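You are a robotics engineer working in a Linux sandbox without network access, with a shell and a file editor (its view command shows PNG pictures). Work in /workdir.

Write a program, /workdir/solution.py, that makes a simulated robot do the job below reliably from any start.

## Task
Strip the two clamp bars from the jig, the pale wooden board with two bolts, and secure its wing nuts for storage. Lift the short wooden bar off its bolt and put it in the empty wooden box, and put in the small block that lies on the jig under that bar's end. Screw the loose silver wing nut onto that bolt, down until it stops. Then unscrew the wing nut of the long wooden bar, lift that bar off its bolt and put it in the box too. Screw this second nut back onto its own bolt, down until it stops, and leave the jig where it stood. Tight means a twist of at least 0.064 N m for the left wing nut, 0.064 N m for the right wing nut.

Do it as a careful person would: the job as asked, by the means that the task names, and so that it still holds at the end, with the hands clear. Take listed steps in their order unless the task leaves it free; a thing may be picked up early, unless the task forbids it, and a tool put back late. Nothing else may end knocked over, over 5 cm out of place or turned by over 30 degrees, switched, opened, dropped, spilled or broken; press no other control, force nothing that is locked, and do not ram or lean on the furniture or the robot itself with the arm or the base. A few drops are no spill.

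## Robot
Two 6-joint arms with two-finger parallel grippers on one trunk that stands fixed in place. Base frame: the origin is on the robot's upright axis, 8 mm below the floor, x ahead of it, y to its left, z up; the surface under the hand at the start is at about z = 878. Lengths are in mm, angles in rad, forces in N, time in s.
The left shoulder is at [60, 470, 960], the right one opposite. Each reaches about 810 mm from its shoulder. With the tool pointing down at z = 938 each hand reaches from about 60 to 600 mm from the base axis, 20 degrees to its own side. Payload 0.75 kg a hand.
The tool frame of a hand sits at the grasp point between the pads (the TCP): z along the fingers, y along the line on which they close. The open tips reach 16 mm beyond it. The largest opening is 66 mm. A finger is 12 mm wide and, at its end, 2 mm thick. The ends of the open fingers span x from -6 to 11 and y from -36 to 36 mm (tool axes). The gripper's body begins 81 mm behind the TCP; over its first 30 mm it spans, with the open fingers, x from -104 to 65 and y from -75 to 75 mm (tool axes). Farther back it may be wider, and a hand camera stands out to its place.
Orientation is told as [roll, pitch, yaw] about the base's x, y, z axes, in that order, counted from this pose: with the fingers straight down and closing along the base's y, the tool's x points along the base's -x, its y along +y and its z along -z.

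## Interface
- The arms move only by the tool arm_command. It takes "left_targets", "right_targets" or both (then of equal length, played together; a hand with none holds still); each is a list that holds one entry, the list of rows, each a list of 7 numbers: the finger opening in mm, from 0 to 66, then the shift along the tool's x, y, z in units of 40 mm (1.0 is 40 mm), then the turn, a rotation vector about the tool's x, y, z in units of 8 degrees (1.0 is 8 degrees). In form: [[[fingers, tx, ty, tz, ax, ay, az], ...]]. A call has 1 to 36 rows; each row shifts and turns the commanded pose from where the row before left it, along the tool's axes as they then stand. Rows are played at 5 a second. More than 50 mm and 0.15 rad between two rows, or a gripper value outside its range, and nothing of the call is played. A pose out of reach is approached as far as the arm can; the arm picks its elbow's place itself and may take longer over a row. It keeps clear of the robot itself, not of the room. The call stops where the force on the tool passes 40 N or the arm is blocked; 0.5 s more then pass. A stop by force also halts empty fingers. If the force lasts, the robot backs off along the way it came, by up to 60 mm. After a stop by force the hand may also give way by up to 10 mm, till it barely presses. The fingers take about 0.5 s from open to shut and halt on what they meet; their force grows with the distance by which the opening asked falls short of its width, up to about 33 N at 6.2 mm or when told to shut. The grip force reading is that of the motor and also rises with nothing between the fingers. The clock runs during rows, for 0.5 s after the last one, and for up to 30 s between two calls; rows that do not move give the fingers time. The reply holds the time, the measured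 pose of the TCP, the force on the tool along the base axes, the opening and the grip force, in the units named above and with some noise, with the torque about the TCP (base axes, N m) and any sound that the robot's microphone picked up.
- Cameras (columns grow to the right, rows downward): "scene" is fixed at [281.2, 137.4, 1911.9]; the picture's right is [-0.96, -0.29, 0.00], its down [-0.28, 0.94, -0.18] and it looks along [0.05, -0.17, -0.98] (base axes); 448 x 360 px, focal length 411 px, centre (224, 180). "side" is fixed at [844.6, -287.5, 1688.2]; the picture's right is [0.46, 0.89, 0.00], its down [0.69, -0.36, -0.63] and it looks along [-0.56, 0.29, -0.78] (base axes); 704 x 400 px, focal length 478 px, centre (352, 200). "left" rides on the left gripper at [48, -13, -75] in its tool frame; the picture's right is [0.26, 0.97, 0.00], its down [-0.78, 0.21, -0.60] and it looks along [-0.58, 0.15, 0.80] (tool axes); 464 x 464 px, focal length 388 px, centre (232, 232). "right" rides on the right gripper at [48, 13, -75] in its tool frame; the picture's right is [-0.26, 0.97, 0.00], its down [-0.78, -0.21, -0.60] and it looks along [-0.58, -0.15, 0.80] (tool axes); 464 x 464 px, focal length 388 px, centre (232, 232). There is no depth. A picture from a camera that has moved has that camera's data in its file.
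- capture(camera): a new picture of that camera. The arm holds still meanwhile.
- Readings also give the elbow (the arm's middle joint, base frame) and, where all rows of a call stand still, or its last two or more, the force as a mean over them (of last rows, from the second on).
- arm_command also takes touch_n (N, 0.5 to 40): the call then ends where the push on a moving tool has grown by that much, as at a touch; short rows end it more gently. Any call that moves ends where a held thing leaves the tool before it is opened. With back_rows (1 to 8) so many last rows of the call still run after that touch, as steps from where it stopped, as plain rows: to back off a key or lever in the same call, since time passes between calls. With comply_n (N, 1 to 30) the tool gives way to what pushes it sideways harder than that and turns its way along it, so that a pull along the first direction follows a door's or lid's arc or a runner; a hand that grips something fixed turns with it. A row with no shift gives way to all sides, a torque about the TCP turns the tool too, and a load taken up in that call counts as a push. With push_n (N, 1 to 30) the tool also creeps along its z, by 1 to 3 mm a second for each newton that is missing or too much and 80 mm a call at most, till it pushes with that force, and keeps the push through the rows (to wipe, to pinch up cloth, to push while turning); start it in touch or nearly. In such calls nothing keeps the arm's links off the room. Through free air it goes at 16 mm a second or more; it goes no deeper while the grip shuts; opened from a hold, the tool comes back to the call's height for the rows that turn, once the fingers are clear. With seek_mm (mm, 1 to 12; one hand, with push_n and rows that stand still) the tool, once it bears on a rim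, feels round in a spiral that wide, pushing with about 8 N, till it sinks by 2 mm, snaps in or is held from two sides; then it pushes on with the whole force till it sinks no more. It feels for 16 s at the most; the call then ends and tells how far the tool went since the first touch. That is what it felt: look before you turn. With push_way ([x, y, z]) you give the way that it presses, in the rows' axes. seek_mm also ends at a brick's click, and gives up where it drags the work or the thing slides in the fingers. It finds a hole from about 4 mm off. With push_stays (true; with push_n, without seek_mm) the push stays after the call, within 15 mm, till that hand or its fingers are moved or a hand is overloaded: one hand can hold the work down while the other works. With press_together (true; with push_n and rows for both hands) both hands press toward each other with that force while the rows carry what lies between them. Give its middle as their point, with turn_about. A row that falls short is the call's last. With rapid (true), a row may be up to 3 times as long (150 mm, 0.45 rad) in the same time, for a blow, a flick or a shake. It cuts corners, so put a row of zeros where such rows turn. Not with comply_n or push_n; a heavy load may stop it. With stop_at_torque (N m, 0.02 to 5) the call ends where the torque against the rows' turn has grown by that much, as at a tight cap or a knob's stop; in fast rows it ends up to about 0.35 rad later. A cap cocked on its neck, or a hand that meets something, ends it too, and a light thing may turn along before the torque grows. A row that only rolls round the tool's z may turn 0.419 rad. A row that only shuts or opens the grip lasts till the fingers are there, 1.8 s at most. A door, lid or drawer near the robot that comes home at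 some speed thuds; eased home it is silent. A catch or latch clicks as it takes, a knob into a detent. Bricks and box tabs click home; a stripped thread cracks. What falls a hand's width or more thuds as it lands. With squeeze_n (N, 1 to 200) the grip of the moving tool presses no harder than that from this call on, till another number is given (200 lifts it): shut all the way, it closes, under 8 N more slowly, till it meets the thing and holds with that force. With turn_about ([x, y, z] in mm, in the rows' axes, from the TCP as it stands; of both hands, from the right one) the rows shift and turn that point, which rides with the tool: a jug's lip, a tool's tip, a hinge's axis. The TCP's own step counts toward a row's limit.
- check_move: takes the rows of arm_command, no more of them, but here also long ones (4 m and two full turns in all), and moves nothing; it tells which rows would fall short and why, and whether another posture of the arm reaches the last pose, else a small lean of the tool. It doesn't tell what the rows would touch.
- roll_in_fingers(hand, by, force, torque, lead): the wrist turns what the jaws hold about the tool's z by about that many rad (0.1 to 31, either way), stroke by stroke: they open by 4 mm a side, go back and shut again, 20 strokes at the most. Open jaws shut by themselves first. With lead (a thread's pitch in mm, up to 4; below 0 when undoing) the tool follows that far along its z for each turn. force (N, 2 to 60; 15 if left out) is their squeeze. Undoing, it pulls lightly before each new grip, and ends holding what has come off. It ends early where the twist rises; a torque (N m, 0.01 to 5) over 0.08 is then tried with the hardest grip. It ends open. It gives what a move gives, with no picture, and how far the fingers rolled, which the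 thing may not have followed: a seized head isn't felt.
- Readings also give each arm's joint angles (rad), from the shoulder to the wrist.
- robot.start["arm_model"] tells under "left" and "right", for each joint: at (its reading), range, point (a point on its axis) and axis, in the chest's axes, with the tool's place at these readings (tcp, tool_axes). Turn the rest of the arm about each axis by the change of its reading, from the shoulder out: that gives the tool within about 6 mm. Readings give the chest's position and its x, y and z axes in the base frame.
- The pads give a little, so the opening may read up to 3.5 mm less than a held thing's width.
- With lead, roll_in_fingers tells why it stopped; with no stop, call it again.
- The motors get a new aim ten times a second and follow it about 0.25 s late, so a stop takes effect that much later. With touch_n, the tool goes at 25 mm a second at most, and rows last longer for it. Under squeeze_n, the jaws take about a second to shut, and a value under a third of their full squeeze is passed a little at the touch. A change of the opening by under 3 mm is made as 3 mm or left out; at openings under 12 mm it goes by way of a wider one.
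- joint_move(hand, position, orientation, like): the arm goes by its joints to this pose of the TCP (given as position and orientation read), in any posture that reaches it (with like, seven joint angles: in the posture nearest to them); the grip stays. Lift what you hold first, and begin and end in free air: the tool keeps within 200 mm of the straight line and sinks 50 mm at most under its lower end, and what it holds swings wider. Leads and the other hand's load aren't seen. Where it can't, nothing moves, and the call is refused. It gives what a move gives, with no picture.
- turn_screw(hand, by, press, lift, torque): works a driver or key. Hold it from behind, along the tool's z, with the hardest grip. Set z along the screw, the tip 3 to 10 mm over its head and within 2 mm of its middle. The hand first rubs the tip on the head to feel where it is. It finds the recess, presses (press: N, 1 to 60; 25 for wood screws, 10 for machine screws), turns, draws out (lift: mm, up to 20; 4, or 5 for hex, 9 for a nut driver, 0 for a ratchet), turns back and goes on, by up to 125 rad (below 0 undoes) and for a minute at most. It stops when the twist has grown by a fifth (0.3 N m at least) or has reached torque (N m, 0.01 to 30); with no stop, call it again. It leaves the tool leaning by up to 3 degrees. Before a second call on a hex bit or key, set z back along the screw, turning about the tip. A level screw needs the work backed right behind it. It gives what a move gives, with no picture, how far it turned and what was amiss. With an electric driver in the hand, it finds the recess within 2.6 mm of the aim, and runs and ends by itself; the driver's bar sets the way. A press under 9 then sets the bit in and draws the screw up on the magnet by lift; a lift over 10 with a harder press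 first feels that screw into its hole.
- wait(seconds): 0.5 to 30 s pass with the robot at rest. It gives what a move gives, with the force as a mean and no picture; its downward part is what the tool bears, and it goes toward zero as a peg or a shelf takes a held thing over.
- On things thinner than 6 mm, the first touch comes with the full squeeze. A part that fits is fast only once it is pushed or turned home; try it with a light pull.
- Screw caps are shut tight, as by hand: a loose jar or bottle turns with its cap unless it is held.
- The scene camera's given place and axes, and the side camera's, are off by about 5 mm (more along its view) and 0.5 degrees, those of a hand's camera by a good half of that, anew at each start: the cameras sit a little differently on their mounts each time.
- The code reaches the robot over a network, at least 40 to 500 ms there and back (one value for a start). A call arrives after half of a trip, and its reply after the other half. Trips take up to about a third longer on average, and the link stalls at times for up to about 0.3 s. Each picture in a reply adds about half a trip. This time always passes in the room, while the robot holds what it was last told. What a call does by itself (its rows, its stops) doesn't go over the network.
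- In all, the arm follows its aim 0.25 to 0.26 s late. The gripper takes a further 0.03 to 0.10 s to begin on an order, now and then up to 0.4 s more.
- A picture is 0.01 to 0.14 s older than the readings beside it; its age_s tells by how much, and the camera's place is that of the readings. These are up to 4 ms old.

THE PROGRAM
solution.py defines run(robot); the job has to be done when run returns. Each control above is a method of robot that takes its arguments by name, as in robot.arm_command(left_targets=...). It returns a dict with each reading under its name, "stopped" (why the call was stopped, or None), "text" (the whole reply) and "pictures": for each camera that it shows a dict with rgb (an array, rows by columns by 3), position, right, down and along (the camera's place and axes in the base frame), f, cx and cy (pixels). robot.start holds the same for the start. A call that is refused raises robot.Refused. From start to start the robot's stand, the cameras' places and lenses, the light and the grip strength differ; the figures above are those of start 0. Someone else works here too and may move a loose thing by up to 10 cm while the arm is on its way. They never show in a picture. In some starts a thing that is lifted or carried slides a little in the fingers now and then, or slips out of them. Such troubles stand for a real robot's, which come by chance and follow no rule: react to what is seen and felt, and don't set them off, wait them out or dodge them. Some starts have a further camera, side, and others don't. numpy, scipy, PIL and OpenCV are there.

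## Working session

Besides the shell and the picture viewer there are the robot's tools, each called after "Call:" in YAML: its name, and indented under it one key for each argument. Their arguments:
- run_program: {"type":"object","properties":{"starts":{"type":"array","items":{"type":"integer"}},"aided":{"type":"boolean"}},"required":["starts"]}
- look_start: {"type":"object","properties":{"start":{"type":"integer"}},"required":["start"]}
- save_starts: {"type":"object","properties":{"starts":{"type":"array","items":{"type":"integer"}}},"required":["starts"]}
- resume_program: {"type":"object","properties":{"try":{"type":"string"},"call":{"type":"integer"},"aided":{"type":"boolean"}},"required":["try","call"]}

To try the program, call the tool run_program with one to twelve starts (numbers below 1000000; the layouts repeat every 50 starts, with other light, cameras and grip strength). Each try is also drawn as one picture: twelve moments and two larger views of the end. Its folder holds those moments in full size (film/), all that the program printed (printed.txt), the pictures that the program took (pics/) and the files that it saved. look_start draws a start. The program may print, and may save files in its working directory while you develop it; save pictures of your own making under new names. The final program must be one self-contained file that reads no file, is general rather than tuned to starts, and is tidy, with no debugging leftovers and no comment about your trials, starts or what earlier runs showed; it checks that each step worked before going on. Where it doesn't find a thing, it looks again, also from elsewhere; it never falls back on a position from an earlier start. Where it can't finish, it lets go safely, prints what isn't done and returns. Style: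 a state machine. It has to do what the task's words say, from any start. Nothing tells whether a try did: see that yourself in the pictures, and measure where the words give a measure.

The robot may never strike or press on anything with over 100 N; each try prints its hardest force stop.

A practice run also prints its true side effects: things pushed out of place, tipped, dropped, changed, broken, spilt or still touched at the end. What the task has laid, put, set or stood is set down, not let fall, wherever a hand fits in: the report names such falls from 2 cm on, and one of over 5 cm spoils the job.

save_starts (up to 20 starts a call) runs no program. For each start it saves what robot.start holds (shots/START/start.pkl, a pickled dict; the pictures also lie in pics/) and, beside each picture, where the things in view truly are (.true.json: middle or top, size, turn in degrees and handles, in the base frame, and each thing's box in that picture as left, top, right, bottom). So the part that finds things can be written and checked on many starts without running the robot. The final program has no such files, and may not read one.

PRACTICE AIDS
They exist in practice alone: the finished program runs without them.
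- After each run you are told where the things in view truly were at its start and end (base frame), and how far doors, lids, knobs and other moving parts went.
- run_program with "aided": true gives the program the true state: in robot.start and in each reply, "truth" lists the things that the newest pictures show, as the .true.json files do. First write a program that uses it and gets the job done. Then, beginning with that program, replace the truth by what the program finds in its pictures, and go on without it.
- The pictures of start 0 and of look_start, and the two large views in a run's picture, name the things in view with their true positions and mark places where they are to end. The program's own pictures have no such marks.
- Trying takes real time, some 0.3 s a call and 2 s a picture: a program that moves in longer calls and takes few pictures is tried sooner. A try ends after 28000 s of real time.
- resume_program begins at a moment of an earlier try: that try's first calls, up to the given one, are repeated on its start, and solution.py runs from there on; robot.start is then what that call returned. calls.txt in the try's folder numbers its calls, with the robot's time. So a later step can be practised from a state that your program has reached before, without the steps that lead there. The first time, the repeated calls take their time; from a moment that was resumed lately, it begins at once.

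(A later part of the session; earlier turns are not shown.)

```bash
cd /workdir; cat src/c_see.py src/d_arm.py
```

```text
# ---------------------------------------------------------------- pictures

class Picture:
    """One picture, the camera's pose in the base frame, and the edges that it shows."""

    BINS = 16

    def __init__(self, shot):
        self.rgb = shot["rgb"].astype(np.float32)
        self.focus = shot["f"]
        self.centre = np.array([shot["cx"], shot["cy"]]) - 0.5
        self.size = np.array(self.rgb.shape[1::-1])
        axes = np.array([shot["right"], shot["down"], shot["along"]]).T
        self.camera = pose(shot["position"], Rotation.from_matrix(axes).as_matrix())
        self.covered = np.zeros(self.rgb.shape[:2], np.uint8)
        self.smooth = cv2.GaussianBlur(self.rgb, (0, 0), 0.8)
        self.grey = self.smooth.mean(2)
        self.level = cv2.GaussianBlur(self.grey, (0, 0), 2.5) + 20
        self.maps = {}

    def project(self, points):
        local = apply(inverse(self.camera), points)
        return local[..., :2] / np.maximum(local[..., 2:], 1.0) * self.focus + self.centre

    def cover(self, corners):
        """Marks the part of the picture that a convex body hides."""
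        hull = cv2.convexHull(self.project(corners).clip(-4000, 4000).astype(np.int32))
        cv2.fillConvexPoly(self.covered, hull, 1)
        self.maps = {}

    def without(self, bodies):
        """A copy in which these convex bodies are masked too."""
        picture = copy.copy(self)
        picture.covered, picture.maps = self.covered.copy(), {}
        for corners in bodies:
            if (apply(inverse(self.camera), corners)[:, 2] > 10).all():
                picture.cover(corners)
        return picture

    def shows(self, pixels, bare=True):
        inside = ((pixels >= 3) & (pixels <= self.size - 4)).all(-1)
        if not bare:
            return inside
        cells = np.clip(pixels + 0.5, 0, self.size - 1).astype(int)
        return inside & (self.covered[cells[..., 1], cells[..., 0]] == 0)

    def edge_maps(self, contrast, spread):
        """How much like an edge each pixel is, for each direction, signed and then unsigned."""
        if (contrast, 0) not in self.maps:
            dx, dy = (cv2.Scharr(self.grey, cv2.CV_32F, *d) / 32 / self.level for d in ((1, 0), (0, 1)))
            power = dx ** 2 + dy ** 2 + 1e-12
            strength = power / (power + contrast ** 2) * (self.covered == 0)
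            signed = []
            for angle in np.arange(self.BINS) * 2 * np.pi / self.BINS:
                match = np.maximum(-(dx * np.cos(angle) + dy * np.sin(angle)), 0) ** 2 / power
                signed.append(cv2.GaussianBlur((strength * match ** 4).astype(np.float32), (0, 0), 0.7))
            half = self.BINS // 2
            self.maps[contrast, 0] = np.array(signed + [signed[k] + signed[k + half] for k in range(half)])
        if (contrast, spread) not in self.maps:
            disc = cv2.getStructuringElement(cv2.MORPH_ELLIPSE, (2 * spread + 1,) * 2)
            self.maps[contrast, spread] = np.array([cv2.GaussianBlur(cv2.dilate(layer, disc), (0, 0), spread / 2)
                                                    for layer in self.maps[contrast, 0]])
        return self.maps[contrast, spread]

    def trace(self, outline, poses):
        """Where the outline falls in the picture, and the outward normals there."""
        pixels = self.project(apply(poses, outline.points))
        along = unit(self.project(apply(poses, outline.points + 0.1 * outline.tangents)) - pixels)
        return pixels, np.stack([-along[..., 1], along[..., 0]], -1)

    def score(self, outline, poses, contrast, spread):
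        """How well the outline lies on edges of the picture, for each of the poses."""
        maps = self.edge_maps(contrast, spread)
        pixels, normals = self.trace(outline, poses)
        bins = np.rint(np.arctan2(normals[..., 1], normals[..., 0]) * self.BINS / (2 * np.pi)).astype(int)
        half = self.BINS // 2
        bins = np.where(outline.brightness == 0, self.BINS + bins % half,
                        (bins + half * (outline.brightness < 0)) % self.BINS)
        cells = np.clip(pixels + 0.5, 0, self.size - 1).astype(int)
        values = np.where(self.shows(pixels), maps[bins, cells[..., 1], cells[..., 0]] - 0.12, 0)
        return values @ outline.weights / max(outline.weights.sum(), 1.0)

    def nearest_edges(self, pixels, normals, brightness, reach):
        """How far along each normal an edge lies, and its contrast."""
        steps = np.arange(-reach - 1, reach + 1.01, 0.5)
        along = np.stack([-normals[:, 1], normals[:, 0]], 1)
        grid = (pixels[:, None, None] + normals[:, None, None] * steps[None, :, None, None]
                + along[:, None, None] * np.array([-1.0, 0.0, 1.0])[None, None, :, None])
        profile = map_coordinates(self.grey, [grid[..., 1], grid[..., 0]], order=1, mode="nearest").mean(2)
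        slope = profile[:, :-2] - profile[:, 2:]
        slope = np.where(brightness[:, None] == 0, abs(slope), slope * brightness[:, None])
        before, middle, after = slope[:, :-2], slope[:, 1:-1], slope[:, 2:]
        peaks = np.where((middle >= before) & (middle > after), middle, 0).clip(0)
        best = (np.sqrt(peaks) * np.exp(-0.5 * (steps[2:-2] / reach) ** 2 * 2)).argmax(1)
        row = np.arange(len(best)), best
        bend = np.minimum(before[row] - 2 * middle[row] + after[row], -1e-6)
        offsets = steps[2:-2][best] + np.clip((before[row] - after[row]) / (2 * bend), -1, 1) / 2
        level = map_coordinates(self.level, [pixels[:, 1], pixels[:, 0]], order=1, mode="nearest")
        return offsets, peaks[row] / level * self.shows(pixels)


class Fit:
    """Lays a shape on the edges of a picture, starting from a guess of its pose.

    doubt holds the ways in which the guess may be off, one step of usual size per column.
    others lists (pose, solids) of things that may stand in front.
    """

    def __init__(self, picture, solids, guess, doubt, contrast, others=(), spacing=4.0):
        self.picture, self.solids, self.guess, self.doubt = picture, solids, guess, doubt
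        self.contrast, self.others, self.spacing = contrast, others, spacing
        self.state = np.zeros(doubt.shape[1])
        self.pose = guess
        self.support = self.seen = self.merit = self.length = 0.0

    def poses(self, states):
        return nudged(self.guess, states @ self.doubt.T)

    def outline(self, spacing):
        eye = apply(inverse(self.pose), self.picture.camera[:3, 3])
        return Outline(self.solids, eye, spacing * np.linalg.norm(eye) / self.picture.focus,
                       [(inverse(place) @ self.pose, solids) for place, solids in self.others])

    def slopes(self, outline):
        pixels, normals = self.picture.trace(outline, self.pose)
        moved = self.picture.project(apply(self.poses(self.state + 1e-3 * np.eye(len(self.state))), outline.points))
        return pixels, normals, (((moved - pixels) * normals).sum(2) / 1e-3).T

    def search(self, spreads=(8, 5, 3, 2, 1), samples=1200):
        """Tries many poses, from coarse to fine, and keeps the best."""
        outline = self.outline(2 * self.spacing)
        if len(outline.points) < 6:
            return self
        random = np.random.default_rng(0)
        pixels, _, slopes = self.slopes(outline)
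        slopes = slopes[self.picture.shows(pixels)]
        size = len(self.state)
        states = random.normal(size=(2 * samples, size)) * 1.2
        for spread in spreads:
            merits = self.picture.score(outline, self.poses(states), self.contrast, spread)
            merits -= 0.004 * (states ** 2).sum(1)
            order = np.argsort(-merits)
            best = states[order[:samples // 30]]
            grip = slopes.T @ slopes / max(len(slopes), 1) / (0.6 * spread) ** 2 + 4 * np.eye(size)
            jitter = random.normal(size=(samples, size)) @ np.linalg.cholesky(np.linalg.inv(grip)).T
            states = np.vstack([best, best[random.integers(len(best), size=samples)] + jitter])
        self.state = best[0]
        self.pose = self.poses(self.state)
        return self

    def polish(self, reaches=(3, 2, 1.5), noise=1.0):
        """Brings the pose to a fraction of a pixel, and judges how well the picture bears it out."""
        for reach in reaches:
            outline = self.outline(self.spacing)
            if len(outline.points) < 6:
                return self
            pixels, normals, slopes = self.slopes(outline)
            offsets, contrasts = self.picture.nearest_edges(pixels, normals, outline.brightness, reach)
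            trust = outline.weights * contrasts ** 2 / (contrasts ** 2 + self.contrast ** 2)
            change = np.zeros(len(self.state))
            for _ in range(4):
                misses = offsets - slopes @ change
                weights = trust / (1 + (3 * misses / reach) ** 2) / noise ** 2
                stiffness = slopes.T @ (slopes * weights[:, None]) + np.eye(len(change))
                change = np.linalg.solve(stiffness, slopes.T @ (weights * offsets) - self.state)
            self.state = self.state + change
            self.pose = self.poses(self.state)
        shown = outline.weights * self.picture.shows(pixels)
        self.seen = shown.sum() / outline.weights.sum()
        self.support = (trust * (abs(misses) < 1.0)).sum() / max(shown.sum(), 1.0)
        self.merit = self.picture.score(outline, self.pose[None], self.contrast, 1)[0]
        self.spread = self.doubt @ np.linalg.inv(stiffness) @ self.doubt.T
        self.length = outline.weights.sum()
        return self


def doubt_about(guess, shifts, turns, frame=None):
    """Steps for a Fit: shifts along, and turns about, the axes of a frame (the guess's own if none)."""
    frame = guess if frame is None else frame
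    axes = frame[:3, :3]
    steps = np.zeros((6, 6))
    steps[:3, :3] = axes * shifts
    steps[3:, 3:] = axes * turns
    steps[:3, 3:] = np.cross(steps[3:, 3:].T, guess[:3, 3] - frame[:3, 3]).T
    return steps


def sweep(picture, solids, candidates, shifts, turns, contrast, spread, others=(), keep=5, spacing=4.0):
    """Fits a shape that may lie anywhere. candidates holds one stack of poses for each way it may be turned."""
    ranked = []
    for poses in candidates:
        poses = poses[picture.shows(picture.project(poses[:, :3, 3]), bare=False)]
        if len(poses):
            outline = Fit(picture, solids, poses[len(poses) // 2], np.eye(6), contrast, others).outline(2 * spacing)
            scores = np.concatenate([picture.score(outline, part, contrast, spread)
                                     for part in np.array_split(poses, len(poses) // 2000 + 1)])
            ranked += [(scores[k], poses[k]) for k in np.argsort(-scores)[:10 * keep]]
    fits = []
    for _, guess in sorted(ranked, key=lambda entry: -entry[0]):
        steps = [abs(step_between(fit.guess, guess)) for fit in fits]
        if all(step[:3].max() > 2.5 * max(shifts) or step[5] > 3 * turns[2] for step in steps):
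            fit = Fit(picture, solids, guess, doubt_about(guess, shifts, turns), contrast, others, spacing)
            fits.append(fit.search([s for s in (5, 3, 2, 1) if s <= spread], 400).polish())
            if len(fits) == keep:
                break
    return sorted(fits, key=lambda fit: -fit.merit)


def grid(frame, xs, ys, yaws, zs=(0.0,), base=np.eye(4)):
    """Candidates for a sweep, on a grid in a frame."""
    places = np.stack(np.meshgrid(xs, ys, zs), -1).reshape(-1, 3)
    stacks = []
    for yaw in yaws:
        poses = np.tile(flat_pose(0, 0, 0, yaw), (len(places), 1, 1))
        poses[:, :3, 3] = places
        stacks.append(frame @ poses @ base)
    return stacks


# ---------------------------------------------------------------- arms

JOINTS = [0, 1, 3, 4, 5, 6]
TOOL_DOWN = np.diag([-1.0, 1.0, -1.0])
WRIST = np.array([0.0, 0.0, -200.0])        # the wrist's centre in the tool's frame
EASY_REACH, FULL_REACH = 580.0, 597.0       # from the shoulder to the wrist's centre
ROLL_LIMIT = 2.9
OPEN = 66.0
ROW_SHIFT, ROW_TURN, ROWS_PER_CALL = 40.0, np.radians(8), 36
FRICTION = np.array([0.002, 0.019, 0.005, 0, 0, 0])     # how far a joint's aim must lead it before it moves


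class Setback(Exception):
    """A step did not work out; the state machine decides how to go on."""


class Missing(Setback):
    """A thing is not where it was thought to be, and has to be looked for."""

    def __init__(self, thing, message):
        super().__init__(message)
        self.thing = thing


class Chain:
    """The kinematics of one arm."""

    def __init__(self, model, chest):
        self.rest = np.array(model["at"])[JOINTS]
        self.points = np.array(model["point"])[JOINTS] + chest
        self.axes = unit(np.array(model["axis"])[JOINTS])
        self.tool = pose(np.array(model["tcp"]) + chest,
                         Rotation.from_matrix(np.array(model["tool_axes"]).T).as_matrix())

    def forward(self, joints):
        """The tool's pose, and how it moves with each joint."""
        link, points, axes = np.eye(4), [], []
        for point, axis, rotation in zip(self.points, self.axes, turn(self.axes * (joints - self.rest)[:, None])):
            points.append(apply(link, point))
            axes.append(link[:3, :3] @ axis)
            link = link @ pose(point - rotation @ point, rotation)
        tool = link @ self.tool
        return tool, np.vstack([np.cross(axes, tool[:3, 3] - points).T, np.transpose(axes)])

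    def solve(self, target, joints):
        """The joint angles near the given ones that bring the tool closest to the target."""
        joints = np.array(joints, float)
        for _ in range(40):
            tool, slopes = self.forward(joints)
            change = np.linalg.solve(slopes, step_between(tool, target))
            joints += change * min(1.0, 0.3 / max(abs(change).max(), 1e-9))
            joints[2] = max(joints[2], 0.3)
            if abs(change).max() < 1e-5:
                break
        return joints


class Arm:
    """Moves one hand to true poses, in spite of its readings' errors and its joints' friction."""

    def __init__(self, robot, side):
        start = robot.start
        self.robot, self.side = robot, side
        self.mirror = 1 if side == "left" else -1
        self.chain = Chain(start["arm_model"][side], np.array(start["chest position"]))
        self.errors = np.zeros(9)           # of the six joint readings, and of the arm's place
        self.read(start)
        self.aim_axes = self.reading[:3, :3]
        self.slack = np.zeros(6)            # where each joint's aim stands within its friction, -1 to 1
        self.asked_opening = OPEN
        self.told_mount = inverse(self.reading) @ Picture(start["pictures"][side]).camera
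        self.mount = camera_mount(side)
        self.mount_spread = np.diag([3.0, 3.0, 3.0, 0.004, 0.004, 0.004]) ** 2
        spread = np.diag(np.r_[np.radians([1.5, 1.0, 1.0, 3.5, 3.0, 2.5]), 10, 10, 10]) ** 2
        tip = np.c_[self.chain.forward(self.joints)[1][:3], np.zeros((3, 3))]
        self.error_spread = np.linalg.inv(np.linalg.inv(spread) + tip.T @ tip / 8.0 ** 2)

    def read(self, reply):
        self.reading = pose(reply[self.side + "_position"],
                            Rotation.from_euler("xyz", reply[self.side + "_orientation"]).as_matrix() @ TOOL_DOWN)
        self.joints = self.chain.solve(self.reading, np.array(reply[self.side + "_joint angles"])[JOINTS])
        self.force = np.array(reply[self.side + "_wrist_force"])
        self.twist = np.array(reply[self.side + "_moment"]) @ self.reading[:3, 2]
        self.opening = reply[self.side + "_opening"]
        self.reply = reply

    def tool_at(self, joints):
        return pose(self.errors[6:]) @ self.chain.forward(joints + self.errors[:6])[0]

    @property
    def tool(self):
        return self.tool_at(self.joints)

    @property
    def shoulder(self):
        return self.chain.points[1] + self.errors[6:]

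    @property
    def spin(self):
        """How far the last joint has turned the tool clockwise."""
        return -self.mirror * self.joints[5]

    def stretch(self, tools):
        return np.linalg.norm(tools[..., :3, 3] + tools[..., :3, :3] @ WRIST - self.shoulder, axis=-1)

    def outward(self, point):
        return unit((point - self.shoulder) * (1, 1, 0))

    def roll_for(self, tools):
        """About where the last joint stands for these poses of the tool."""
        outward = self.outward(tools[..., :3, 3] + tools[..., :3, :3] @ WRIST)
        across = np.cross(UP, outward)
        angle = np.arctan2(-(tools[..., :3, 0] * across).sum(-1), (tools[..., :3, 1] * across).sum(-1))
        return wrap(self.mirror * angle - self.errors[5])

    def joints_for(self, target):
        outward = self.outward(apply(target, WRIST))
        guess = np.array([-self.mirror * np.arctan2(outward[1], outward[0]), 0.4, 1.1, 0, 1.5, self.roll_for(target)])
        joints = self.chain.solve(pose(-self.errors[6:]) @ target, guess + self.errors[:6]) - self.errors[:6]
        joints[5] = np.clip(wrap(joints[5]), -ROLL_LIMIT, ROLL_LIMIT)
        return joints

    def upright(self, point, spin=0.0, axis=UP):
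        """The tool's pose at a point, pointing against an axis, with about this spin."""
        across = unit(np.cross(axis, self.outward(point)))
        level = pose(point, np.column_stack([np.cross(axis, across), across, -axis]))
        return level @ flat_pose(0, 0, 0, spin - self.mirror * self.errors[5])

    def leaned(self, tool, pivot=None, reach=EASY_REACH):
        """The pose, leaned toward the shoulder about a point by as much as the arm's reach asks."""
        pivot = tool[:3, 3] if pivot is None else pivot
        axis = np.cross(self.outward(pivot), UP)
        for angle in np.radians(np.arange(0, 60, 0.5)):
            result = pose(pivot, turn(axis * angle)) @ pose(-pivot) @ tool
            if self.stretch(result) <= reach:
                break
        return result

    def send(self, rows, **options):
        """Plays rows of (opening, shift, turn), in mm and rad. Tells why they were stopped, if they were."""
        for first in range(0, len(rows), ROWS_PER_CALL):
            part = np.array(rows[first:first + ROWS_PER_CALL], float)
            scaled = part / np.r_[1, [ROW_SHIFT] * 3, [ROW_TURN] * 3]
            self.read(self.robot.arm_command(**{self.side + "_targets": [scaled.tolist()]}, **options))
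            self.asked_opening = part[-1, 0]
            for row in part:
                self.aim_axes = self.aim_axes @ turn(row[4:])
            if self.reply["stopped"] or "out of reach" in self.reply["text"]:
                self.aim_axes = self.reading[:3, :3]
                self.slack[:] = 0
                return self.reply["stopped"] or "out of reach"
        return None

    def follow(self, path, opening=None, rest=1, **options):
        """Leads the joints along a path, each ahead by its friction."""
        opening = self.asked_opening if opening is None else opening
        start, slack, last, aims = self.joints, self.slack.copy(), self.joints, []
        for joints in path:
            wanted = np.where(abs(joints - last) > 1e-4, np.sign(joints - last), slack)
            if abs(wanted - slack)[1] > 0.5:
                aims.append(last + (wanted - self.slack) * FRICTION)
            slack, last = wanted, joints
            aims.append(joints + (slack - self.slack) * FRICTION)
        lag = self.aim_axes @ self.reading[:3, :3].T
        rows, before = [], self.chain.forward(start)[0]
        for aim in aims:
            after = self.chain.forward(aim)[0]
            rows.append([opening, *((lag @ before[:3, :3]).T @ (after - before)[:3, 3]),
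                         *turn_vector(before[:3, :3].T @ after[:3, :3])])
            before = after
        stopped = self.send(rows + [[opening] + [0] * 6] * rest, **options)
        if not stopped:
            moved = self.joints - start
            stuck = self.slack + (aims[-1] - self.joints) / np.maximum(FRICTION, 1e-3)
            self.slack = np.where(abs(moved) > 0.02, slack, np.clip(stuck, -1, 1))
        return stopped

    def path(self, start, goal, pace, rate=0.12):
        """Joint angles that take the wrist along a straight line, by at most pace mm and rate rad a step."""
        before, after = (self.chain.forward(joints)[0] for joints in (start, goal))
        first, last = apply(before, WRIST), apply(after, WRIST)
        swing = abs(goal - start)
        shift = max(np.linalg.norm(last - first), np.linalg.norm((after - before)[:3, 3]))
        angle = np.hypot(swing[5] + swing[0], 1.2 * np.linalg.norm((after - before)[:3, 2]))
        count = int(max(shift / pace, angle / rate)) + 1
        path = []
        for share in np.arange(1, count + 1) / count:
            joints = start + share * (goal - start)
            tool = self.chain.forward(joints)[0]
            tool[:3, 3] += first + share * (last - first) - apply(tool, WRIST)
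            path.append(self.chain.solve(tool, joints))
        return path

    def move(self, target, opening=None, pace=35.0, **options):
        """Goes straight to a true pose."""
        return self.follow(self.path(self.joints, self.joints_for(target), pace), opening, **options)

    def lower(self, target, sideways=0.8):
        """Comes down the last stretch to a pose, and corrects what the fingertips are still off by."""
        for _ in range(3):
            if self.move(target, pace=8.0) or (self.tool - target)[2, 3] < 1.5:
                break
        self.ease()
        tip = apply(target, UP * FINGERTIP)
        for _ in range(2):
            if np.hypot(*apply(inverse(self.tool), tip)[:2]) > sideways:
                self.trim(tip, FINGERTIP)

    def ease(self):
        """Takes back most of the lead that the shoulder's aim has, so that the hand does not creep on."""
        change = np.zeros(6)
        change[1] = -0.6 * self.slack[1] * FRICTION[1]
        step = inverse(self.chain.forward(self.joints)[0]) @ self.chain.forward(self.joints + change)[0]
        self.send([[self.asked_opening, *step[:3, 3], *turn_vector(step[:3, :3])]])
        self.slack[1] *= 0.4

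    def settle(self, target, sideways=0.8, lengthways=1.5, tries=6):
        """Corrects the tool's pose until it is within these distances of the target."""
        for attempt in range(tries + 1):
            miss = step_between(self.tool, target)
            local = miss[:3] @ target[:3, :3]
            if np.hypot(*local[:2]) < sideways and abs(local[2]) < lengthways and np.linalg.norm(miss[3:]) < 0.03:
                return True
            if attempt == tries:
                return False
            slopes = self.chain.forward(self.joints + self.errors[:6])[1]
            change = np.linalg.solve(slopes, miss)
            if np.linalg.norm(miss[:3]) > 8 or np.linalg.norm(miss[3:]) > 0.022:
                self.move(target, pace=15.0)
                continue
            weights = np.array([1, 1, 1, 40, 40, 100.0])
            free = [0, 2, 3, 4, 5]
            change[:] = 0
            change[free] = np.linalg.lstsq(slopes[:, free] * weights[:, None], miss * weights, rcond=None)[0]
            self.follow([self.joints + change])

    def trim(self, point, reach):
        """Brings the tool's axis onto a point that lies this far beyond the TCP, by the joints that do not stick."""
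        tool = self.tool
        slopes = self.chain.forward(self.joints + self.errors[:6])[1][:, [0, 3, 4]]
        shifts = tool[:3, :2].T @ (slopes[:3] + np.cross(slopes[3:].T, tool[:3, 2] * reach).T)
        miss = apply(inverse(tool), point)[:2]
        change = np.zeros(6)
        change[[0, 3, 4]] = np.linalg.lstsq(np.vstack([shifts, 30 * slopes[3:]]), np.r_[miss, 0, 0, 0], rcond=None)[0]
        self.follow([self.joints + change], rest=0)

    def dip_row(self, depth, opening):
        """A row that moves the aim along the tool's axis by the elbow alone, which sticks less than the shoulder."""
        tool, slopes = self.chain.forward(self.joints)
        change = np.zeros(6)
        change[2:] = np.linalg.solve(np.vstack([tool[:3, 2] @ slopes[:3, 2:], slopes[3:, 2:]]), [depth, 0, 0, 0])
        return [opening, *(tool[:3, :3].T @ slopes[:3] @ change), 0, 0, 0]

    def roll_rows(self, angle, opening, advance=0.0, rate=0.41):
        """Rows that turn the tool about its own axis; above 0 is clockwise as seen from behind it."""
        count = int(abs(angle) / rate) + 1
        return [[opening, 0, 0, advance / count, 0, 0, angle / count]] * count

    def grip(self, opening, squeeze=200.0):
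        self.send([[opening] + [0] * 6] * 2, squeeze_n=squeeze)

    def look(self):
        """A picture from this hand, with the camera at its true pose and the fingers masked."""
        picture = Picture(self.robot.capture(camera=self.side)["pictures"][self.side])
        self.reading = picture.camera @ inverse(self.told_mount)
        self.joints = self.chain.solve(self.reading, self.joints)
        return self.place_camera(picture)

    def place_camera(self, picture):
        picture.camera = self.tool @ self.mount
        picture.covered[:] = 0
        for body in finger_bodies(self.opening):
            picture.cover(apply(self.tool, body))
        return picture

    def calibrate_mount(self, picture):
        """Finds how the camera sits on the hand, from the fingers that it shows."""
        picture.covered[:] = 0
        tool = self.tool
        lever = doubt_about(tool, np.ones(3), np.ones(3), pose(picture.camera[:3, 3], tool[:3, :3]))
        fit = Fit(picture, finger_edges(self.opening), tool, lever @ np.linalg.cholesky(self.mount_spread), 0.04)
        fit.search((5, 3, 2, 1), 600).polish()
        if fit.support > 0.5:
            self.mount = inverse(fit.pose) @ picture.camera
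            spread = np.linalg.solve(lever, np.linalg.solve(lever, fit.spread).T)
            self.mount_spread = spread + np.diag([0.2, 0.2, 0.2, 5e-4, 5e-4, 5e-4]) ** 2
        self.place_camera(picture)
        return fit.support > 0.5

    def calibrate_joints(self, picture, solids, landmark):
        """Finds the errors of the joint readings, from a thing whose pose is taken as known."""
        def effect():
            lever = doubt_about(landmark, np.ones(3), np.ones(3), pose(self.tool[:3, 3]))
            return -lever @ np.c_[self.chain.forward(self.joints + self.errors[:6])[1], np.eye(6)[:, :3]]

        noise = np.diag([1.0, 1.0, 1.0, 0.003, 0.003, 0.004]) ** 2
        doubt = np.linalg.cholesky(effect() @ self.error_spread @ effect().T + 4 * noise)
        fit = Fit(picture, solids, landmark, doubt, 0.08).search((12, 8, 5, 3, 2, 1), 2000).polish()
        if fit.support < 0.5 or fit.seen < 0.3:
            return False
        seen, prior = inverse(picture.camera) @ fit.pose, self.errors
        for _ in range(3):
            slopes = effect()
            gain = self.error_spread @ slopes.T @ np.linalg.inv(slopes @ self.error_spread @ slopes.T + noise + fit.spread)
            miss = step_between(landmark, self.tool @ self.mount @ seen)
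            self.errors = prior + gain @ (miss + slopes @ (self.errors - prior))
        self.error_spread = self.error_spread - gain @ slopes @ self.error_spread
        self.place_camera(picture)
        return True

    def facing(self, point, distance, axes):
        """A pose with about these axes, from which the camera has a point in the clear part of its picture."""
        sight = apply(self.mount, distance * unit(np.array([0.0, -0.28, 1.0])))
        return self.leaned(pose(point, axes) @ pose(-sight), point)

    def view_pose(self, point, distance, bearing=None):
        """A pose for looking down at a point, along a bearing or else away from the shoulder."""
        if bearing is None:
            return self.facing(point, distance, self.upright(point)[:3, :3])
        ahead = TOOL_DOWN @ self.mount[:3, 2]
        return self.facing(point, distance, turn(UP * (bearing - np.arctan2(ahead[1], ahead[0]))) @ TOOL_DOWN)

    @property
    def parked(self):
        return self.upright(self.shoulder + (220, -self.mirror * 110, 150))
```

```bash
cd /workdir; cat src/e_bench.py src/f_move.py
```

```text
# ---------------------------------------------------------------- what lies where

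class Thing:
    """A loose part, and what is known of where it is."""

    def __init__(self, name, size, solids=None, bolt=None):
        self.name, self.size, self.solids = name, size, solids or slab(size)
        self.is_nut = solids is not None
        self.contrast = 0.05 if self.is_nut else 0.02
        self.bolt = bolt            # the bolt that it is on
        self.home_bolt = bolt
        self.pose = None
        self.held = None            # its pose in the tool's frame while a hand holds it
        self.missing = False        # whether it has to be looked for
        self.corners = cuboid((0, 0, size[2] / 2), size)
        spans = [np.linspace(-length / 2, length / 2, int(length / 9) + 2) for length in size[:2]]
        self.underside = np.array([(x, y, 0) for x in spans[0] for y in spans[1]])

    @property
    def middle(self):
        return apply(self.pose, UP * self.size[2] / 2)


class Bench:
    """The table, the jig, the box and the parts, as the pictures have shown them."""

    def __init__(self):
        self.table = self.home = self.jig = self.box = None
        self.short_bar = Thing("short bar", SHORT_BAR_SIZE, bolt="right")
        self.long_bar = Thing("long bar", LONG_BAR_SIZE, bolt="left")
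        self.block = Thing("block", BLOCK_SIZE)
        self.nuts = {"right": Thing("right wing nut", NUT_SIZE, NUT_SHAPE + [NUT_BORE]),
                     "left": Thing("left wing nut", NUT_SIZE, NUT_SHAPE + [NUT_BORE], bolt="left")}
        self.things = [self.short_bar, self.long_bar, self.block, *self.nuts.values()]

    def bolt(self, side, height=0.0):
        return self.jig @ pose(BOLTS[side] + UP * height)

    def height(self, thing):
        return apply(inverse(self.jig), thing.pose[:3, 3])[2]

    def over_board(self, points, margin=0.0):
        return (abs(apply(inverse(self.jig), points))[..., :2] < BOARD_SIZE[:2] / 2 - margin).all(-1)

    def over_box(self, points, margin=0.0):
        return (abs(apply(inverse(self.box), points))[..., :2] < BOX_SIZE[:2] / 2 - margin).all(-1)

    def lying(self, but=None):
        return [thing for thing in self.things if thing is not but and thing.pose is not None and thing.held is None]

    def screens(self, but=None):
        """The parts that may hide something from a camera."""
        return [(thing.pose, thing.solids) for thing in self.things if thing is not but and thing.pose is not None]

    def alone(self, picture, thing):
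        """The picture with all other parts masked."""
        return picture.without([apply(other.pose, other.corners) for other in self.lying(thing)])

    def ground(self, points):
        """The height of the table, the board or the box's floor under points."""
        normal, origin = self.jig[:3, 2], self.jig[:3, 3]
        board = origin[2] - (points[..., :2] - origin[:2]) @ normal[:2] / normal[2]
        level = np.where(self.over_board(points, -3), board, self.table[2, 3])
        return level if self.box is None else np.where(self.over_box(points), self.box[2, 3] + BOX_FLOOR, level)

    def headroom(self, points):
        return (points[..., 2] - self.ground(points)).min(-1)

    def room(self, points, but=None):
        """How near a set of points comes to the bolts, the box's walls and the parts that lie about."""
        bodies = [(self.jig, bolt.corners) for bolt in BOLT_SHAPES.values()]
        bodies += [(thing.pose, thing.corners) for thing in self.lying(but)]
        bodies += [(self.box, wall.corners) for wall in BOX_SHAPE if self.box is not None]
        gaps = []
        for place, corners in bodies:
            local = apply(inverse(place), points)
            gaps.append(np.maximum(corners.min(0) - local, local - corners.max(0)).max(-1).min(-1))
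        return np.min(gaps, axis=0)

    def resting(self, places, yaw):
        """The poses of a thing that lies at each of these places."""
        poses = np.where(self.over_board(places)[:, None, None], self.jig, self.table) @ flat_pose(0, 0, 0, yaw)
        poses[:, :3, 3] = np.c_[places[:, :2], self.ground(places)]
        return poses

    def on_table(self, jig):
        """The jig's pose with the height and slope at which it rests."""
        return flat_pose(jig[0, 3], jig[1, 3], self.table[2, 3], heading(jig)) @ BOARD_ON_TABLE

    def place_jig(self, jig):
        for thing in self.lying():
            if self.over_board(thing.pose[:3, 3]):
                thing.pose = jig @ inverse(self.jig) @ thing.pose
        self.jig = jig

    def find_board(self, picture, table_height):
        """Looks for the board anywhere before the robot."""
        candidates = grid(pose((0, 0, table_height)), np.arange(220, 720, 12.0), np.arange(-200, 420, 12.0),
                          np.arange(-0.63, 0.64, 0.07), base=BOARD_ON_TABLE)
        fits = sweep(picture, [BOARD], candidates, (8, 8, 8), (0.01, 0.01, 0.04), 0.08, 3, keep=3)
        return fits[0].pose if fits and fits[0].merit > 0.3 else None

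    def see_jig(self, picture, side, reach=0.0, through=None):
        """Finds the jig near where it was, or with one bolt through a point."""
        top = self.on_table(self.jig) @ pose(BOLTS[side] + UP * BOLT_HEIGHT)
        if through is not None:
            top = top @ pose(apply(inverse(top), through) * (1, 1, 0))
        steps, fits = np.arange(-reach, reach + 0.1, 3.0), []
        for swing, enough in (0.3, 0.6), (1.8, 0.42):
            candidates = grid(pose(top[:3, 3]), steps, steps, np.arange(-swing, swing + 0.01, 0.03),
                              base=pose(rotation=top[:3, :3]))
            fits += sweep(picture, JIG_FROM_BOLT[side], candidates, (1.5, 1.5, 0.7), (0.003, 0.003, 0.02), 0.05, 3,
                          self.screens(), keep=2 if swing < 1 else 5)
            best = max(fits, key=lambda fit: fit.merit, default=None)
            if best and best.support > enough:
                self.place_jig(best.pose @ pose(-BOLTS[side] - UP * BOLT_HEIGHT))
                return True
        return False

    def jig_stays(self, picture, side):
        """Tells whether the jig still rests on the table."""
        guess = self.bolt(side, BOLT_HEIGHT + 4)
        fit = Fit(picture, JIG_FROM_BOLT[side], guess, doubt_about(guess, (2, 2, 6), (0.02, 0.02, 0.03)), 0.05,
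                  self.screens()).search().polish()
        return fit.support > 0.45 and (fit.pose - guess)[2, 3] < 1

    def see_nut_on_bolt(self, picture, nut, doubt=1.0):
        """Finds a nut whose height is known within the doubt, and with it the jig."""
        side, height, steps = nut.bolt, self.height(nut), np.arange(-9, 9.1, 1.5)
        bolt = BOLT_SHAPES[side]
        candidates = grid(self.bolt(side, height), steps, steps, np.arange(0, np.pi, 0.15))
        fits = sweep(picture, NUT_SHAPE + [bolt.shifted(-BOLTS[side] - UP * height)], candidates, (1.2, 1.2, doubt),
                     (0.005, 0.005, 0.08), nut.contrast, 3, keep=2, spacing=3)
        if not fits or not self.see_jig(picture, side, through=fits[0].pose[:3, 3]):
            return False
        return self.see_nut_along(picture, nut, np.arange(-2 * doubt, 2 * doubt + 0.1, 1.0) + height)

    def see_nut_along(self, picture, nut, heights):
        """Finds how high a nut is on its bolt, and how it is turned."""
        candidates = grid(self.bolt(nut.bolt), [0], [0], np.arange(0, np.pi, 0.12), heights)
        fits = sweep(picture, NUT_SHAPE, candidates, (0.4, 0.4, 1.0), (0.004, 0.004, 0.07), nut.contrast, 2,
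                     [(self.jig, [BOLT_SHAPES[nut.bolt]])], keep=4, spacing=3)
        best = max(fits, key=lambda fit: fit.merit * fit.length, default=None)
        if best is None or best.merit < 0.25:
            return False
        nut.pose = best.pose
        return True

    def find_box(self, picture):
        """Looks for the box anywhere around the jig."""
        candidates = grid(self.table, np.arange(-150, 250, 10.0), np.arange(-520, 520, 10.0), np.arange(-1.57, 1.57, 0.07))
        candidates = [poses[~self.over_board(poses[:, :3, 3], -50)] for poses in candidates]
        fits = sweep(picture, BOX_SHAPE, candidates, (6, 6, 4), (0.005, 0.005, 0.04), 0.06, 3, keep=4)
        return [fit.pose for fit in fits]

    def see_box(self, picture, guess, reach):
        """Finds the box within reach of a guess."""
        steps, twist = np.arange(-reach, reach + 0.1, 5.0), min(0.006 * reach, 0.7)
        candidates = grid(flat_pose(*guess[:2, 3], self.table[2, 3], heading(guess)), steps, steps,
                          np.arange(-twist, twist + 0.01, 0.04))
        fits = sweep(picture, BOX_SHAPE, candidates, (3, 3, 3), (0.01, 0.01, 0.025), 0.06, 5, keep=5)
        if not fits or fits[0].support < 0.45 or fits[0].seen < 0.3:
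            return False
        for thing in self.lying():
            if self.box is not None and self.over_box(thing.middle):
                thing.pose = fits[0].pose @ inverse(self.box) @ thing.pose
        self.box = fits[0].pose
        return True

    def accept(self, thing, fits):
        if not fits or fits[0].merit < (0.3 if thing.is_nut else 0.15) or fits[0].support < 0.45 or fits[0].seen < 0.4:
            return False
        thing.pose = fits[0].pose
        return True

    def see_bar_on_bolt(self, picture, bar):
        """Finds a bar on its bolt, turned any way, flat or propped up."""
        foot = self.bolt(bar.bolt)
        candidates = [grid(foot @ flat_pose(0, 0, 0, yaw), [-4, 0, 4], [0], [0], [0, 5, 10, 15])[0]
                      for yaw in np.arange(0, np.pi, 0.03)]
        fits = sweep(self.alone(picture, bar), bar.solids, candidates, (2, 0.6, 2), (0.04, 0.06, 0.02), bar.contrast, 3,
                     [(self.jig, JIG_SHAPE[1:])])
        return self.accept(bar, [fit for fit in fits if abs(apply(inverse(fit.pose), foot[:3, 3])[1]) < 5])

    def see_again(self, picture, thing):
        """Finds a thing close to where it was last seen."""
        steps = np.arange(-10, 10.1, 2.0)
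        candidates = grid(pose(thing.pose[:3, 3]), steps, steps, np.arange(-0.2, 0.21, 0.04),
                          base=pose(rotation=thing.pose[:3, :3]))
        return self.accept(thing, sweep(self.alone(picture, thing), thing.solids, candidates, (1.5, 1.5, 1.0),
                                        (0.015, 0.015, 0.03), thing.contrast, 3, [(self.jig, JIG_SHAPE[1:])], keep=3, spacing=3))

    def see_lying(self, picture, thing, centre):
        """Finds a thing that lies anywhere around a place."""
        step = 3.0 if thing.is_nut else 4.0
        places = grid(pose(centre), *[np.arange(-120, 120.1, step)] * 2, [0])[0][:, :3, 3]
        places[:, 2] = self.ground(places)
        candidates = [self.resting(places, yaw) for yaw in np.arange(0, np.pi, min(0.2, 8 / thing.size[0]))]
        return self.accept(thing, sweep(self.alone(picture, thing), thing.solids, candidates, (2.5, 2.5, 1.5),
                                        (0.015, 0.015, min(0.1, 4 / thing.size[0])), thing.contrast, 3, keep=8, spacing=3))

    def see_held(self, picture, thing, tool):
        """Finds how a thing sits in the hand."""
        guess = tool @ thing.held
        doubt = doubt_about(guess, (2.5, 0.5, 2.5), (0.02, 0.08, 0.04), tool @ pose(UP * 10))
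        fit = Fit(picture, thing.solids, guess, doubt, thing.contrast, spacing=3).search().polish()
        if fit.support < 0.4:
            return False
        thing.pose, thing.held = fit.pose, inverse(tool) @ fit.pose
        return True

# ---------------------------------------------------------------- choosing grips

LEANS = np.arange(-40, 41, 5.0)     # degrees about the line on which the fingers close
TIP_GAP = 3.5                       # how far the fingertips stay above a thing's underside
PLAY = 16.0                         # how much wider than a thing the fingers open
NEVER = np.inf


def crowding(room):
    return np.where(room < 2, NEVER, 3 * np.maximum(12 - room, 0) ** 2 - 0.2 * np.minimum(room, 40))


class Grip:
    """One way to hold a thing: across one of its level axes, with the hand leaned about that axis."""

    def __init__(self, thing, axis, sign, lean):
        self.thing, self.width, self.lean = thing, thing.size[axis], lean
        self.cost = lean ** 2 / 5
        closing = sign * np.eye(3)[axis]
        along = turn(closing * np.radians(lean)) @ -UP
        tool = pose(rotation=np.column_stack([np.cross(closing, along), closing, along])) @ pose(-UP * (FINGERTIP - 4))
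        lowest = apply(tool, hand_points(0)[:8])[:, 2].min()
        self.tool = raised(tool, TIP_GAP + thing.is_nut - lowest)      # in the thing's frame

    def costs(self, bench, arm, places, rise=20.0):
        """How awkward it is for an arm to hold the thing so at each of these poses, and to rise from there."""
        tools = places @ self.tool
        able = (arm.stretch(raised(tools, rise)) < EASY_REACH + 5) & (abs(arm.roll_for(tools)) < ROLL_LIMIT - 0.5)
        costs = np.full(len(tools), NEVER)
        if able.any():
            points = apply(tools[able], hand_points(self.width + PLAY))
            costs[able] = np.where(bench.headroom(points) < -2, NEVER, self.cost + arm.roll_for(tools[able]) ** 2
                                   + crowding(bench.room(points, self.thing)))
        return costs


def grips_for(thing):
    axes = [0] if thing.is_nut else [axis for axis in (0, 1) if thing.size[axis] + PLAY < OPEN]
    return sorted((Grip(thing, axis, sign, lean) for axis in axes for sign in (-1, 1) for lean in LEANS),
                  key=lambda grip: grip.cost)


def best_grips(bench, arm, offers, places):
    """For each pose the least cost and the grip for it, out of offers of grips with a cost of their own."""
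    best, chosen = np.full(len(places), NEVER), np.full(len(places), None)
    for grip, extra in offers.items():
        unsettled = np.flatnonzero(best > grip.cost + extra)
        costs = grip.costs(bench, arm, places[unsettled]) + extra
        better = costs < best[unsettled]
        best[unsettled[better]], chosen[unsettled[better]] = costs[better], grip
    return best, chosen


def free_places(bench, thing):
    """Poses on the board where a thing can be set down for a while, and how cramped each is."""
    margin = 20 + thing.size[0] / 20
    xs, ys = (np.linspace(margin - half, half - margin, int(half / 7)) for half in BOARD_SIZE[:2] / 2)
    places = np.concatenate(grid(bench.jig, xs, ys, np.radians(np.arange(0, 360, 15))))
    costs = crowding(bench.room(apply(places, thing.underside), thing) - 4)
    return places[costs < NEVER], costs[costs < NEVER]


# ---------------------------------------------------------------- fetching and carrying

CLEARANCE = 16.0
NEAR_VIEW, SEARCH_VIEW = 175.0, 250.0


class Porter:
    """Finds, picks up, carries and sets down the loose things, with one hand at a time."""

    def __init__(self, bench, arms):
        self.bench, self.arms = bench, arms
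        self.arm = self.load = None

    def use(self, arm):
        """Parks the hand that was at work, to make way for this one."""
        if self.arm not in (arm, None):
            self.travel(self.arm.parked)
        self.arm = arm

    def lift_needed(self, tools):
        """How much higher than these poses the hand and its load are clear of everything."""
        points = hand_points(self.arm.opening)
        if self.load:
            points = np.vstack([points, apply(self.load.held, self.load.underside)])
        points = apply(np.array(tools), points).reshape(-1, 3)
        lift = max(0.0, CLEARANCE - self.bench.headroom(points))
        while self.bench.room(points + UP * lift) < CLEARANCE:
            lift += 4.0
        return lift

    def go(self, target, **options):
        stopped = self.arm.move(self.arm.leaned(target, reach=EASY_REACH + 10), **options)
        self.check_load()
        if stopped and "reach" not in stopped and "left the tool" not in stopped:
            raise Setback(f"the {self.arm.side} hand was {stopped}")

    def travel(self, target):
        """Rises as far as needed, and crosses over to a pose or to the first clear place above it."""
        arm, start = self.arm, self.arm.tool
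        target = raised(target, self.lift_needed([target]))
        path = [start] + [arm.tool_at(joints) for joints in arm.path(arm.joints, arm.joints_for(target), 15.0)]
        low = [tool[2, 3] + lift for tool in path for lift in [self.lift_needed([tool])] if lift > 0]
        level = max(low, default=-np.inf)
        if level > start[2, 3]:
            self.go(raised(start, level - start[2, 3] + 3), pace=20.0)
        self.go(raised(target, max(level - target[2, 3], 0)))
        if level > target[2, 3] + 5:
            self.go(target)

    def view(self, point, distance, bearing=None):
        self.travel(self.arm.view_pose(point, distance, bearing))
        if self.arm.opening < OPEN - 4:
            self.arm.grip(OPEN)
        return self.arm.look()

    def nearest_arm(self, point):
        return min(self.arms, key=lambda arm: np.linalg.norm(point - arm.shoulder) - 120 * (arm is self.arm))

    def find(self, thing, centre):
        """Looks for a loose thing at a place, and then from places farther and farther around it."""
        centre = np.r_[centre[:2], self.bench.ground(centre)]
        spots = [centre + self.bench.table[:3, :3] @ (x, y, 0) for x in (0, -110, 110) for y in (0, -110, 110, -220, 220)]
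        for spot in sorted(spots, key=lambda spot: np.linalg.norm(spot - centre) + 0.6 * np.linalg.norm(spot[:2])):
            self.use(self.nearest_arm(spot))
            if self.bench.see_lying(self.view(spot, SEARCH_VIEW), thing, spot):
                if self.bench.see_again(self.view(thing.middle, NEAR_VIEW + thing.size[0] / 3), thing):
                    thing.bolt = None
                    return
        thing.pose = None
        raise Setback(f"the {thing.name} is nowhere to be seen")

    def check_load(self):
        load = self.load
        if load:
            load.pose = self.arm.tool @ load.held
            if self.arm.opening < 9 or "left the tool" in (self.arm.reply["stopped"] or ""):
                self.arm.grip(0)
                if self.arm.opening < 9:
                    self.load = load.held = None
                    self.arm.grip(30)
                    raise Missing(load, f"the {load.name} slipped out of the hand")

    def pick(self, arm, grip):
        thing, bench = grip.thing, self.bench
        self.use(arm)
        self.travel(arm.facing(thing.middle, NEAR_VIEW + thing.size[0] / 3, (thing.pose @ grip.tool)[:3, :3]))
        if arm.opening < OPEN - 4:
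            arm.grip(OPEN)
        if not bench.see_again(arm.look(), thing):
            raise Missing(thing, f"the {thing.name} is no longer where it was")
        arm.grip(grip.width + PLAY)
        self.travel(raised(thing.pose @ grip.tool, 30))
        close = raised(thing.pose @ grip.tool, thing.size[2] + 3)
        arm.move(close, pace=15.0)
        arm.settle(close, 2.0, 4.0, 3)
        if not bench.see_again(arm.look(), thing) and thing.is_nut:
            raise Missing(thing, f"the {thing.name} is no longer where it was")
        arm.lower(thing.pose @ grip.tool)
        arm.grip(0)
        if not -4 < arm.opening - grip.width < 2:
            arm.grip(grip.width + PLAY)
            raise Missing(thing, f"the fingers did not close on the {thing.name}")
        self.load, thing.held = thing, inverse(arm.tool) @ thing.pose
        thing.held[1, 3] = 0
        if thing.bolt:
            way = bench.jig[:3, 2] * (BOLT_HEIGHT + 12 - bench.height(thing))
            self.go(pose(way) @ arm.tool, pace=5.0)
            thing.bolt = None

    def put(self, place):
        """Sets the load down at a pose, and lets go of it."""
        arm, thing = self.arm, self.load
        self.travel(raised(place @ inverse(thing.held), 25))
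        self.bench.see_held(arm.look(), thing, arm.tool)
        target = place @ inverse(thing.held)
        self.go(raised(target, 18), pace=15.0)
        arm.settle(raised(target, 18), 2.0, 5.0, 3)
        self.check_load()
        arm.lower(target, 3.0)
        self.check_load()
        self.release()

    def release(self):
        self.arm.grip(min(self.arm.opening + PLAY, OPEN))
        self.load.held = self.load = None

    def set_aside(self):
        """Sets the load down on a roomy part of the board that is easy to reach."""
        arm, thing = self.arm, self.load
        places = free_places(self.bench, thing)[0]
        tools = places @ inverse(thing.held)
        room = self.bench.room(apply(tools, hand_points(OPEN)[::3]), thing)
        rim = (BOARD_SIZE[:2] / 2 - abs(apply(inverse(self.bench.jig), places[:, :3, 3])[:, :2])).min(1)
        costs = (np.linalg.norm((tools - arm.tool)[:, :3, 3], axis=1) + 30 * abs(arm.roll_for(tools))
                 - 5 * np.minimum(room, 35) - 3 * np.minimum(rim, 50) + 10 * np.maximum(arm.stretch(tools) - EASY_REACH + 15, 0))
        self.put(places[np.argmin(costs)])

    def take(self, thing, wanted):
        """Gets a thing into a hand, by way of the other hand where need be.

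        wanted(arm, grip) tells the cost of going on with that grip.
        """
        bench, rise = self.bench, 60.0 if thing.bolt else 20.0
        for _ in range(3):
            grips = grips_for(thing)
            here = {arm: {grip: grip.costs(bench, arm, thing.pose[None], rise)[0] for grip in grips} for arm in self.arms}
            there = {arm: {grip: wanted(arm, grip) for grip in grips} for arm in self.arms}
            plans = [(here[arm][grip] + there[arm][grip], arm, grip, None) for arm in self.arms for grip in grips]
            if min(plan[0] for plan in plans) > 300:
                places, cramped = free_places(bench, thing)
                onward = np.min([best_grips(bench, arm, there[arm], places)[0] for arm in self.arms], axis=0)
                onward += cramped + 300 + np.linalg.norm(places[:, :3, 3] - thing.middle, axis=1) / 50
                places, onward = places[onward < NEVER], onward[onward < NEVER]
                for arm in self.arms if len(places) else []:
                    costs, chosen = best_grips(bench, arm, here[arm], places)
                    best = np.argmin(costs + onward)
                    plans.append((costs[best] + onward[best], arm, chosen[best], places[best]))
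            cost, arm, grip, place = min(plans, key=lambda plan: plan[0])
            if cost == NEVER:
                raise Missing(thing, f"no hand can get hold of the {thing.name}")
            self.pick(arm, grip)
            if place is None:
                return grip
            self.put(place)
            rise = 20.0
        raise Setback(f"the {thing.name} does not come within reach")

    def box_places(self, thing, slot):
        """Poses in the box around a slot, and the cost of each."""
        steps = np.arange(-8, 8.1, 4.0)
        floor = self.bench.box @ pose((*slot, BOX_FLOOR))
        yaws = np.arange(4) * np.pi / 2 if thing is self.bench.block else (0, np.pi)
        places = np.concatenate(grid(floor, steps, 2 * steps, yaws))
        room = self.bench.room(apply(places, thing.underside + UP * 5), thing)
        return places, 3 * np.maximum(9 - room, 0) ** 2 + np.linalg.norm((places - floor)[:, :3, 3], axis=1) ** 2 / 2

    def stow(self, thing, slot):
        """Puts a thing in the box."""
        bench = self.bench
        places, costs = self.box_places(thing, slot)
        grip = self.take(thing, lambda arm, grip: (grip.costs(bench, arm, places, 60.0) + costs).min() / 2)
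        self.put(places[np.argmin(grip.costs(bench, self.arm, places, 60.0) + costs)])
        if not bench.see_again(self.view(thing.middle, SEARCH_VIEW, heading(bench.box) + np.pi / 2), thing):
            raise Missing(thing, f"the {thing.name} is not where it was put")

    def slide_jig(self, goal):
        """Pinches the bolt that is near the jig's middle, and slides the jig to a pose."""
        bench, pinch = self.bench, BOLTS["left"] + UP * (BOLT_HEIGHT - 9)
        arm = min(self.arms, key=lambda arm: np.linalg.norm(apply(goal, pinch) - arm.shoulder))
        self.use(arm)
        hold = max((inverse(jig) @ arm.leaned(arm.upright(point) @ pose((-3, 0, -FINGERTIP)), point, EASY_REACH - 5)
                    for jig in (bench.jig, goal) for point in [apply(jig, pinch)]), key=lambda tool: tool[2, 2])
        self.travel(raised(bench.jig @ hold, 30))
        arm.grip(40)
        if not bench.see_jig(arm.look(), "left", 9.0):
            raise Setback("the left bolt is not where it should be")
        arm.settle(raised(bench.jig @ hold, 12), 2.0, 4.0, 3)
        arm.lower(bench.jig @ hold)
        arm.grip(0)
        if arm.opening > 2:
            target = goal @ inverse(bench.jig) @ arm.tool
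            arm.follow(arm.path(arm.joints, arm.joints_for(target), 4.0, 0.02))
            arm.settle(target, 1.5, 5.0, 2)
        arm.grip(40)
```

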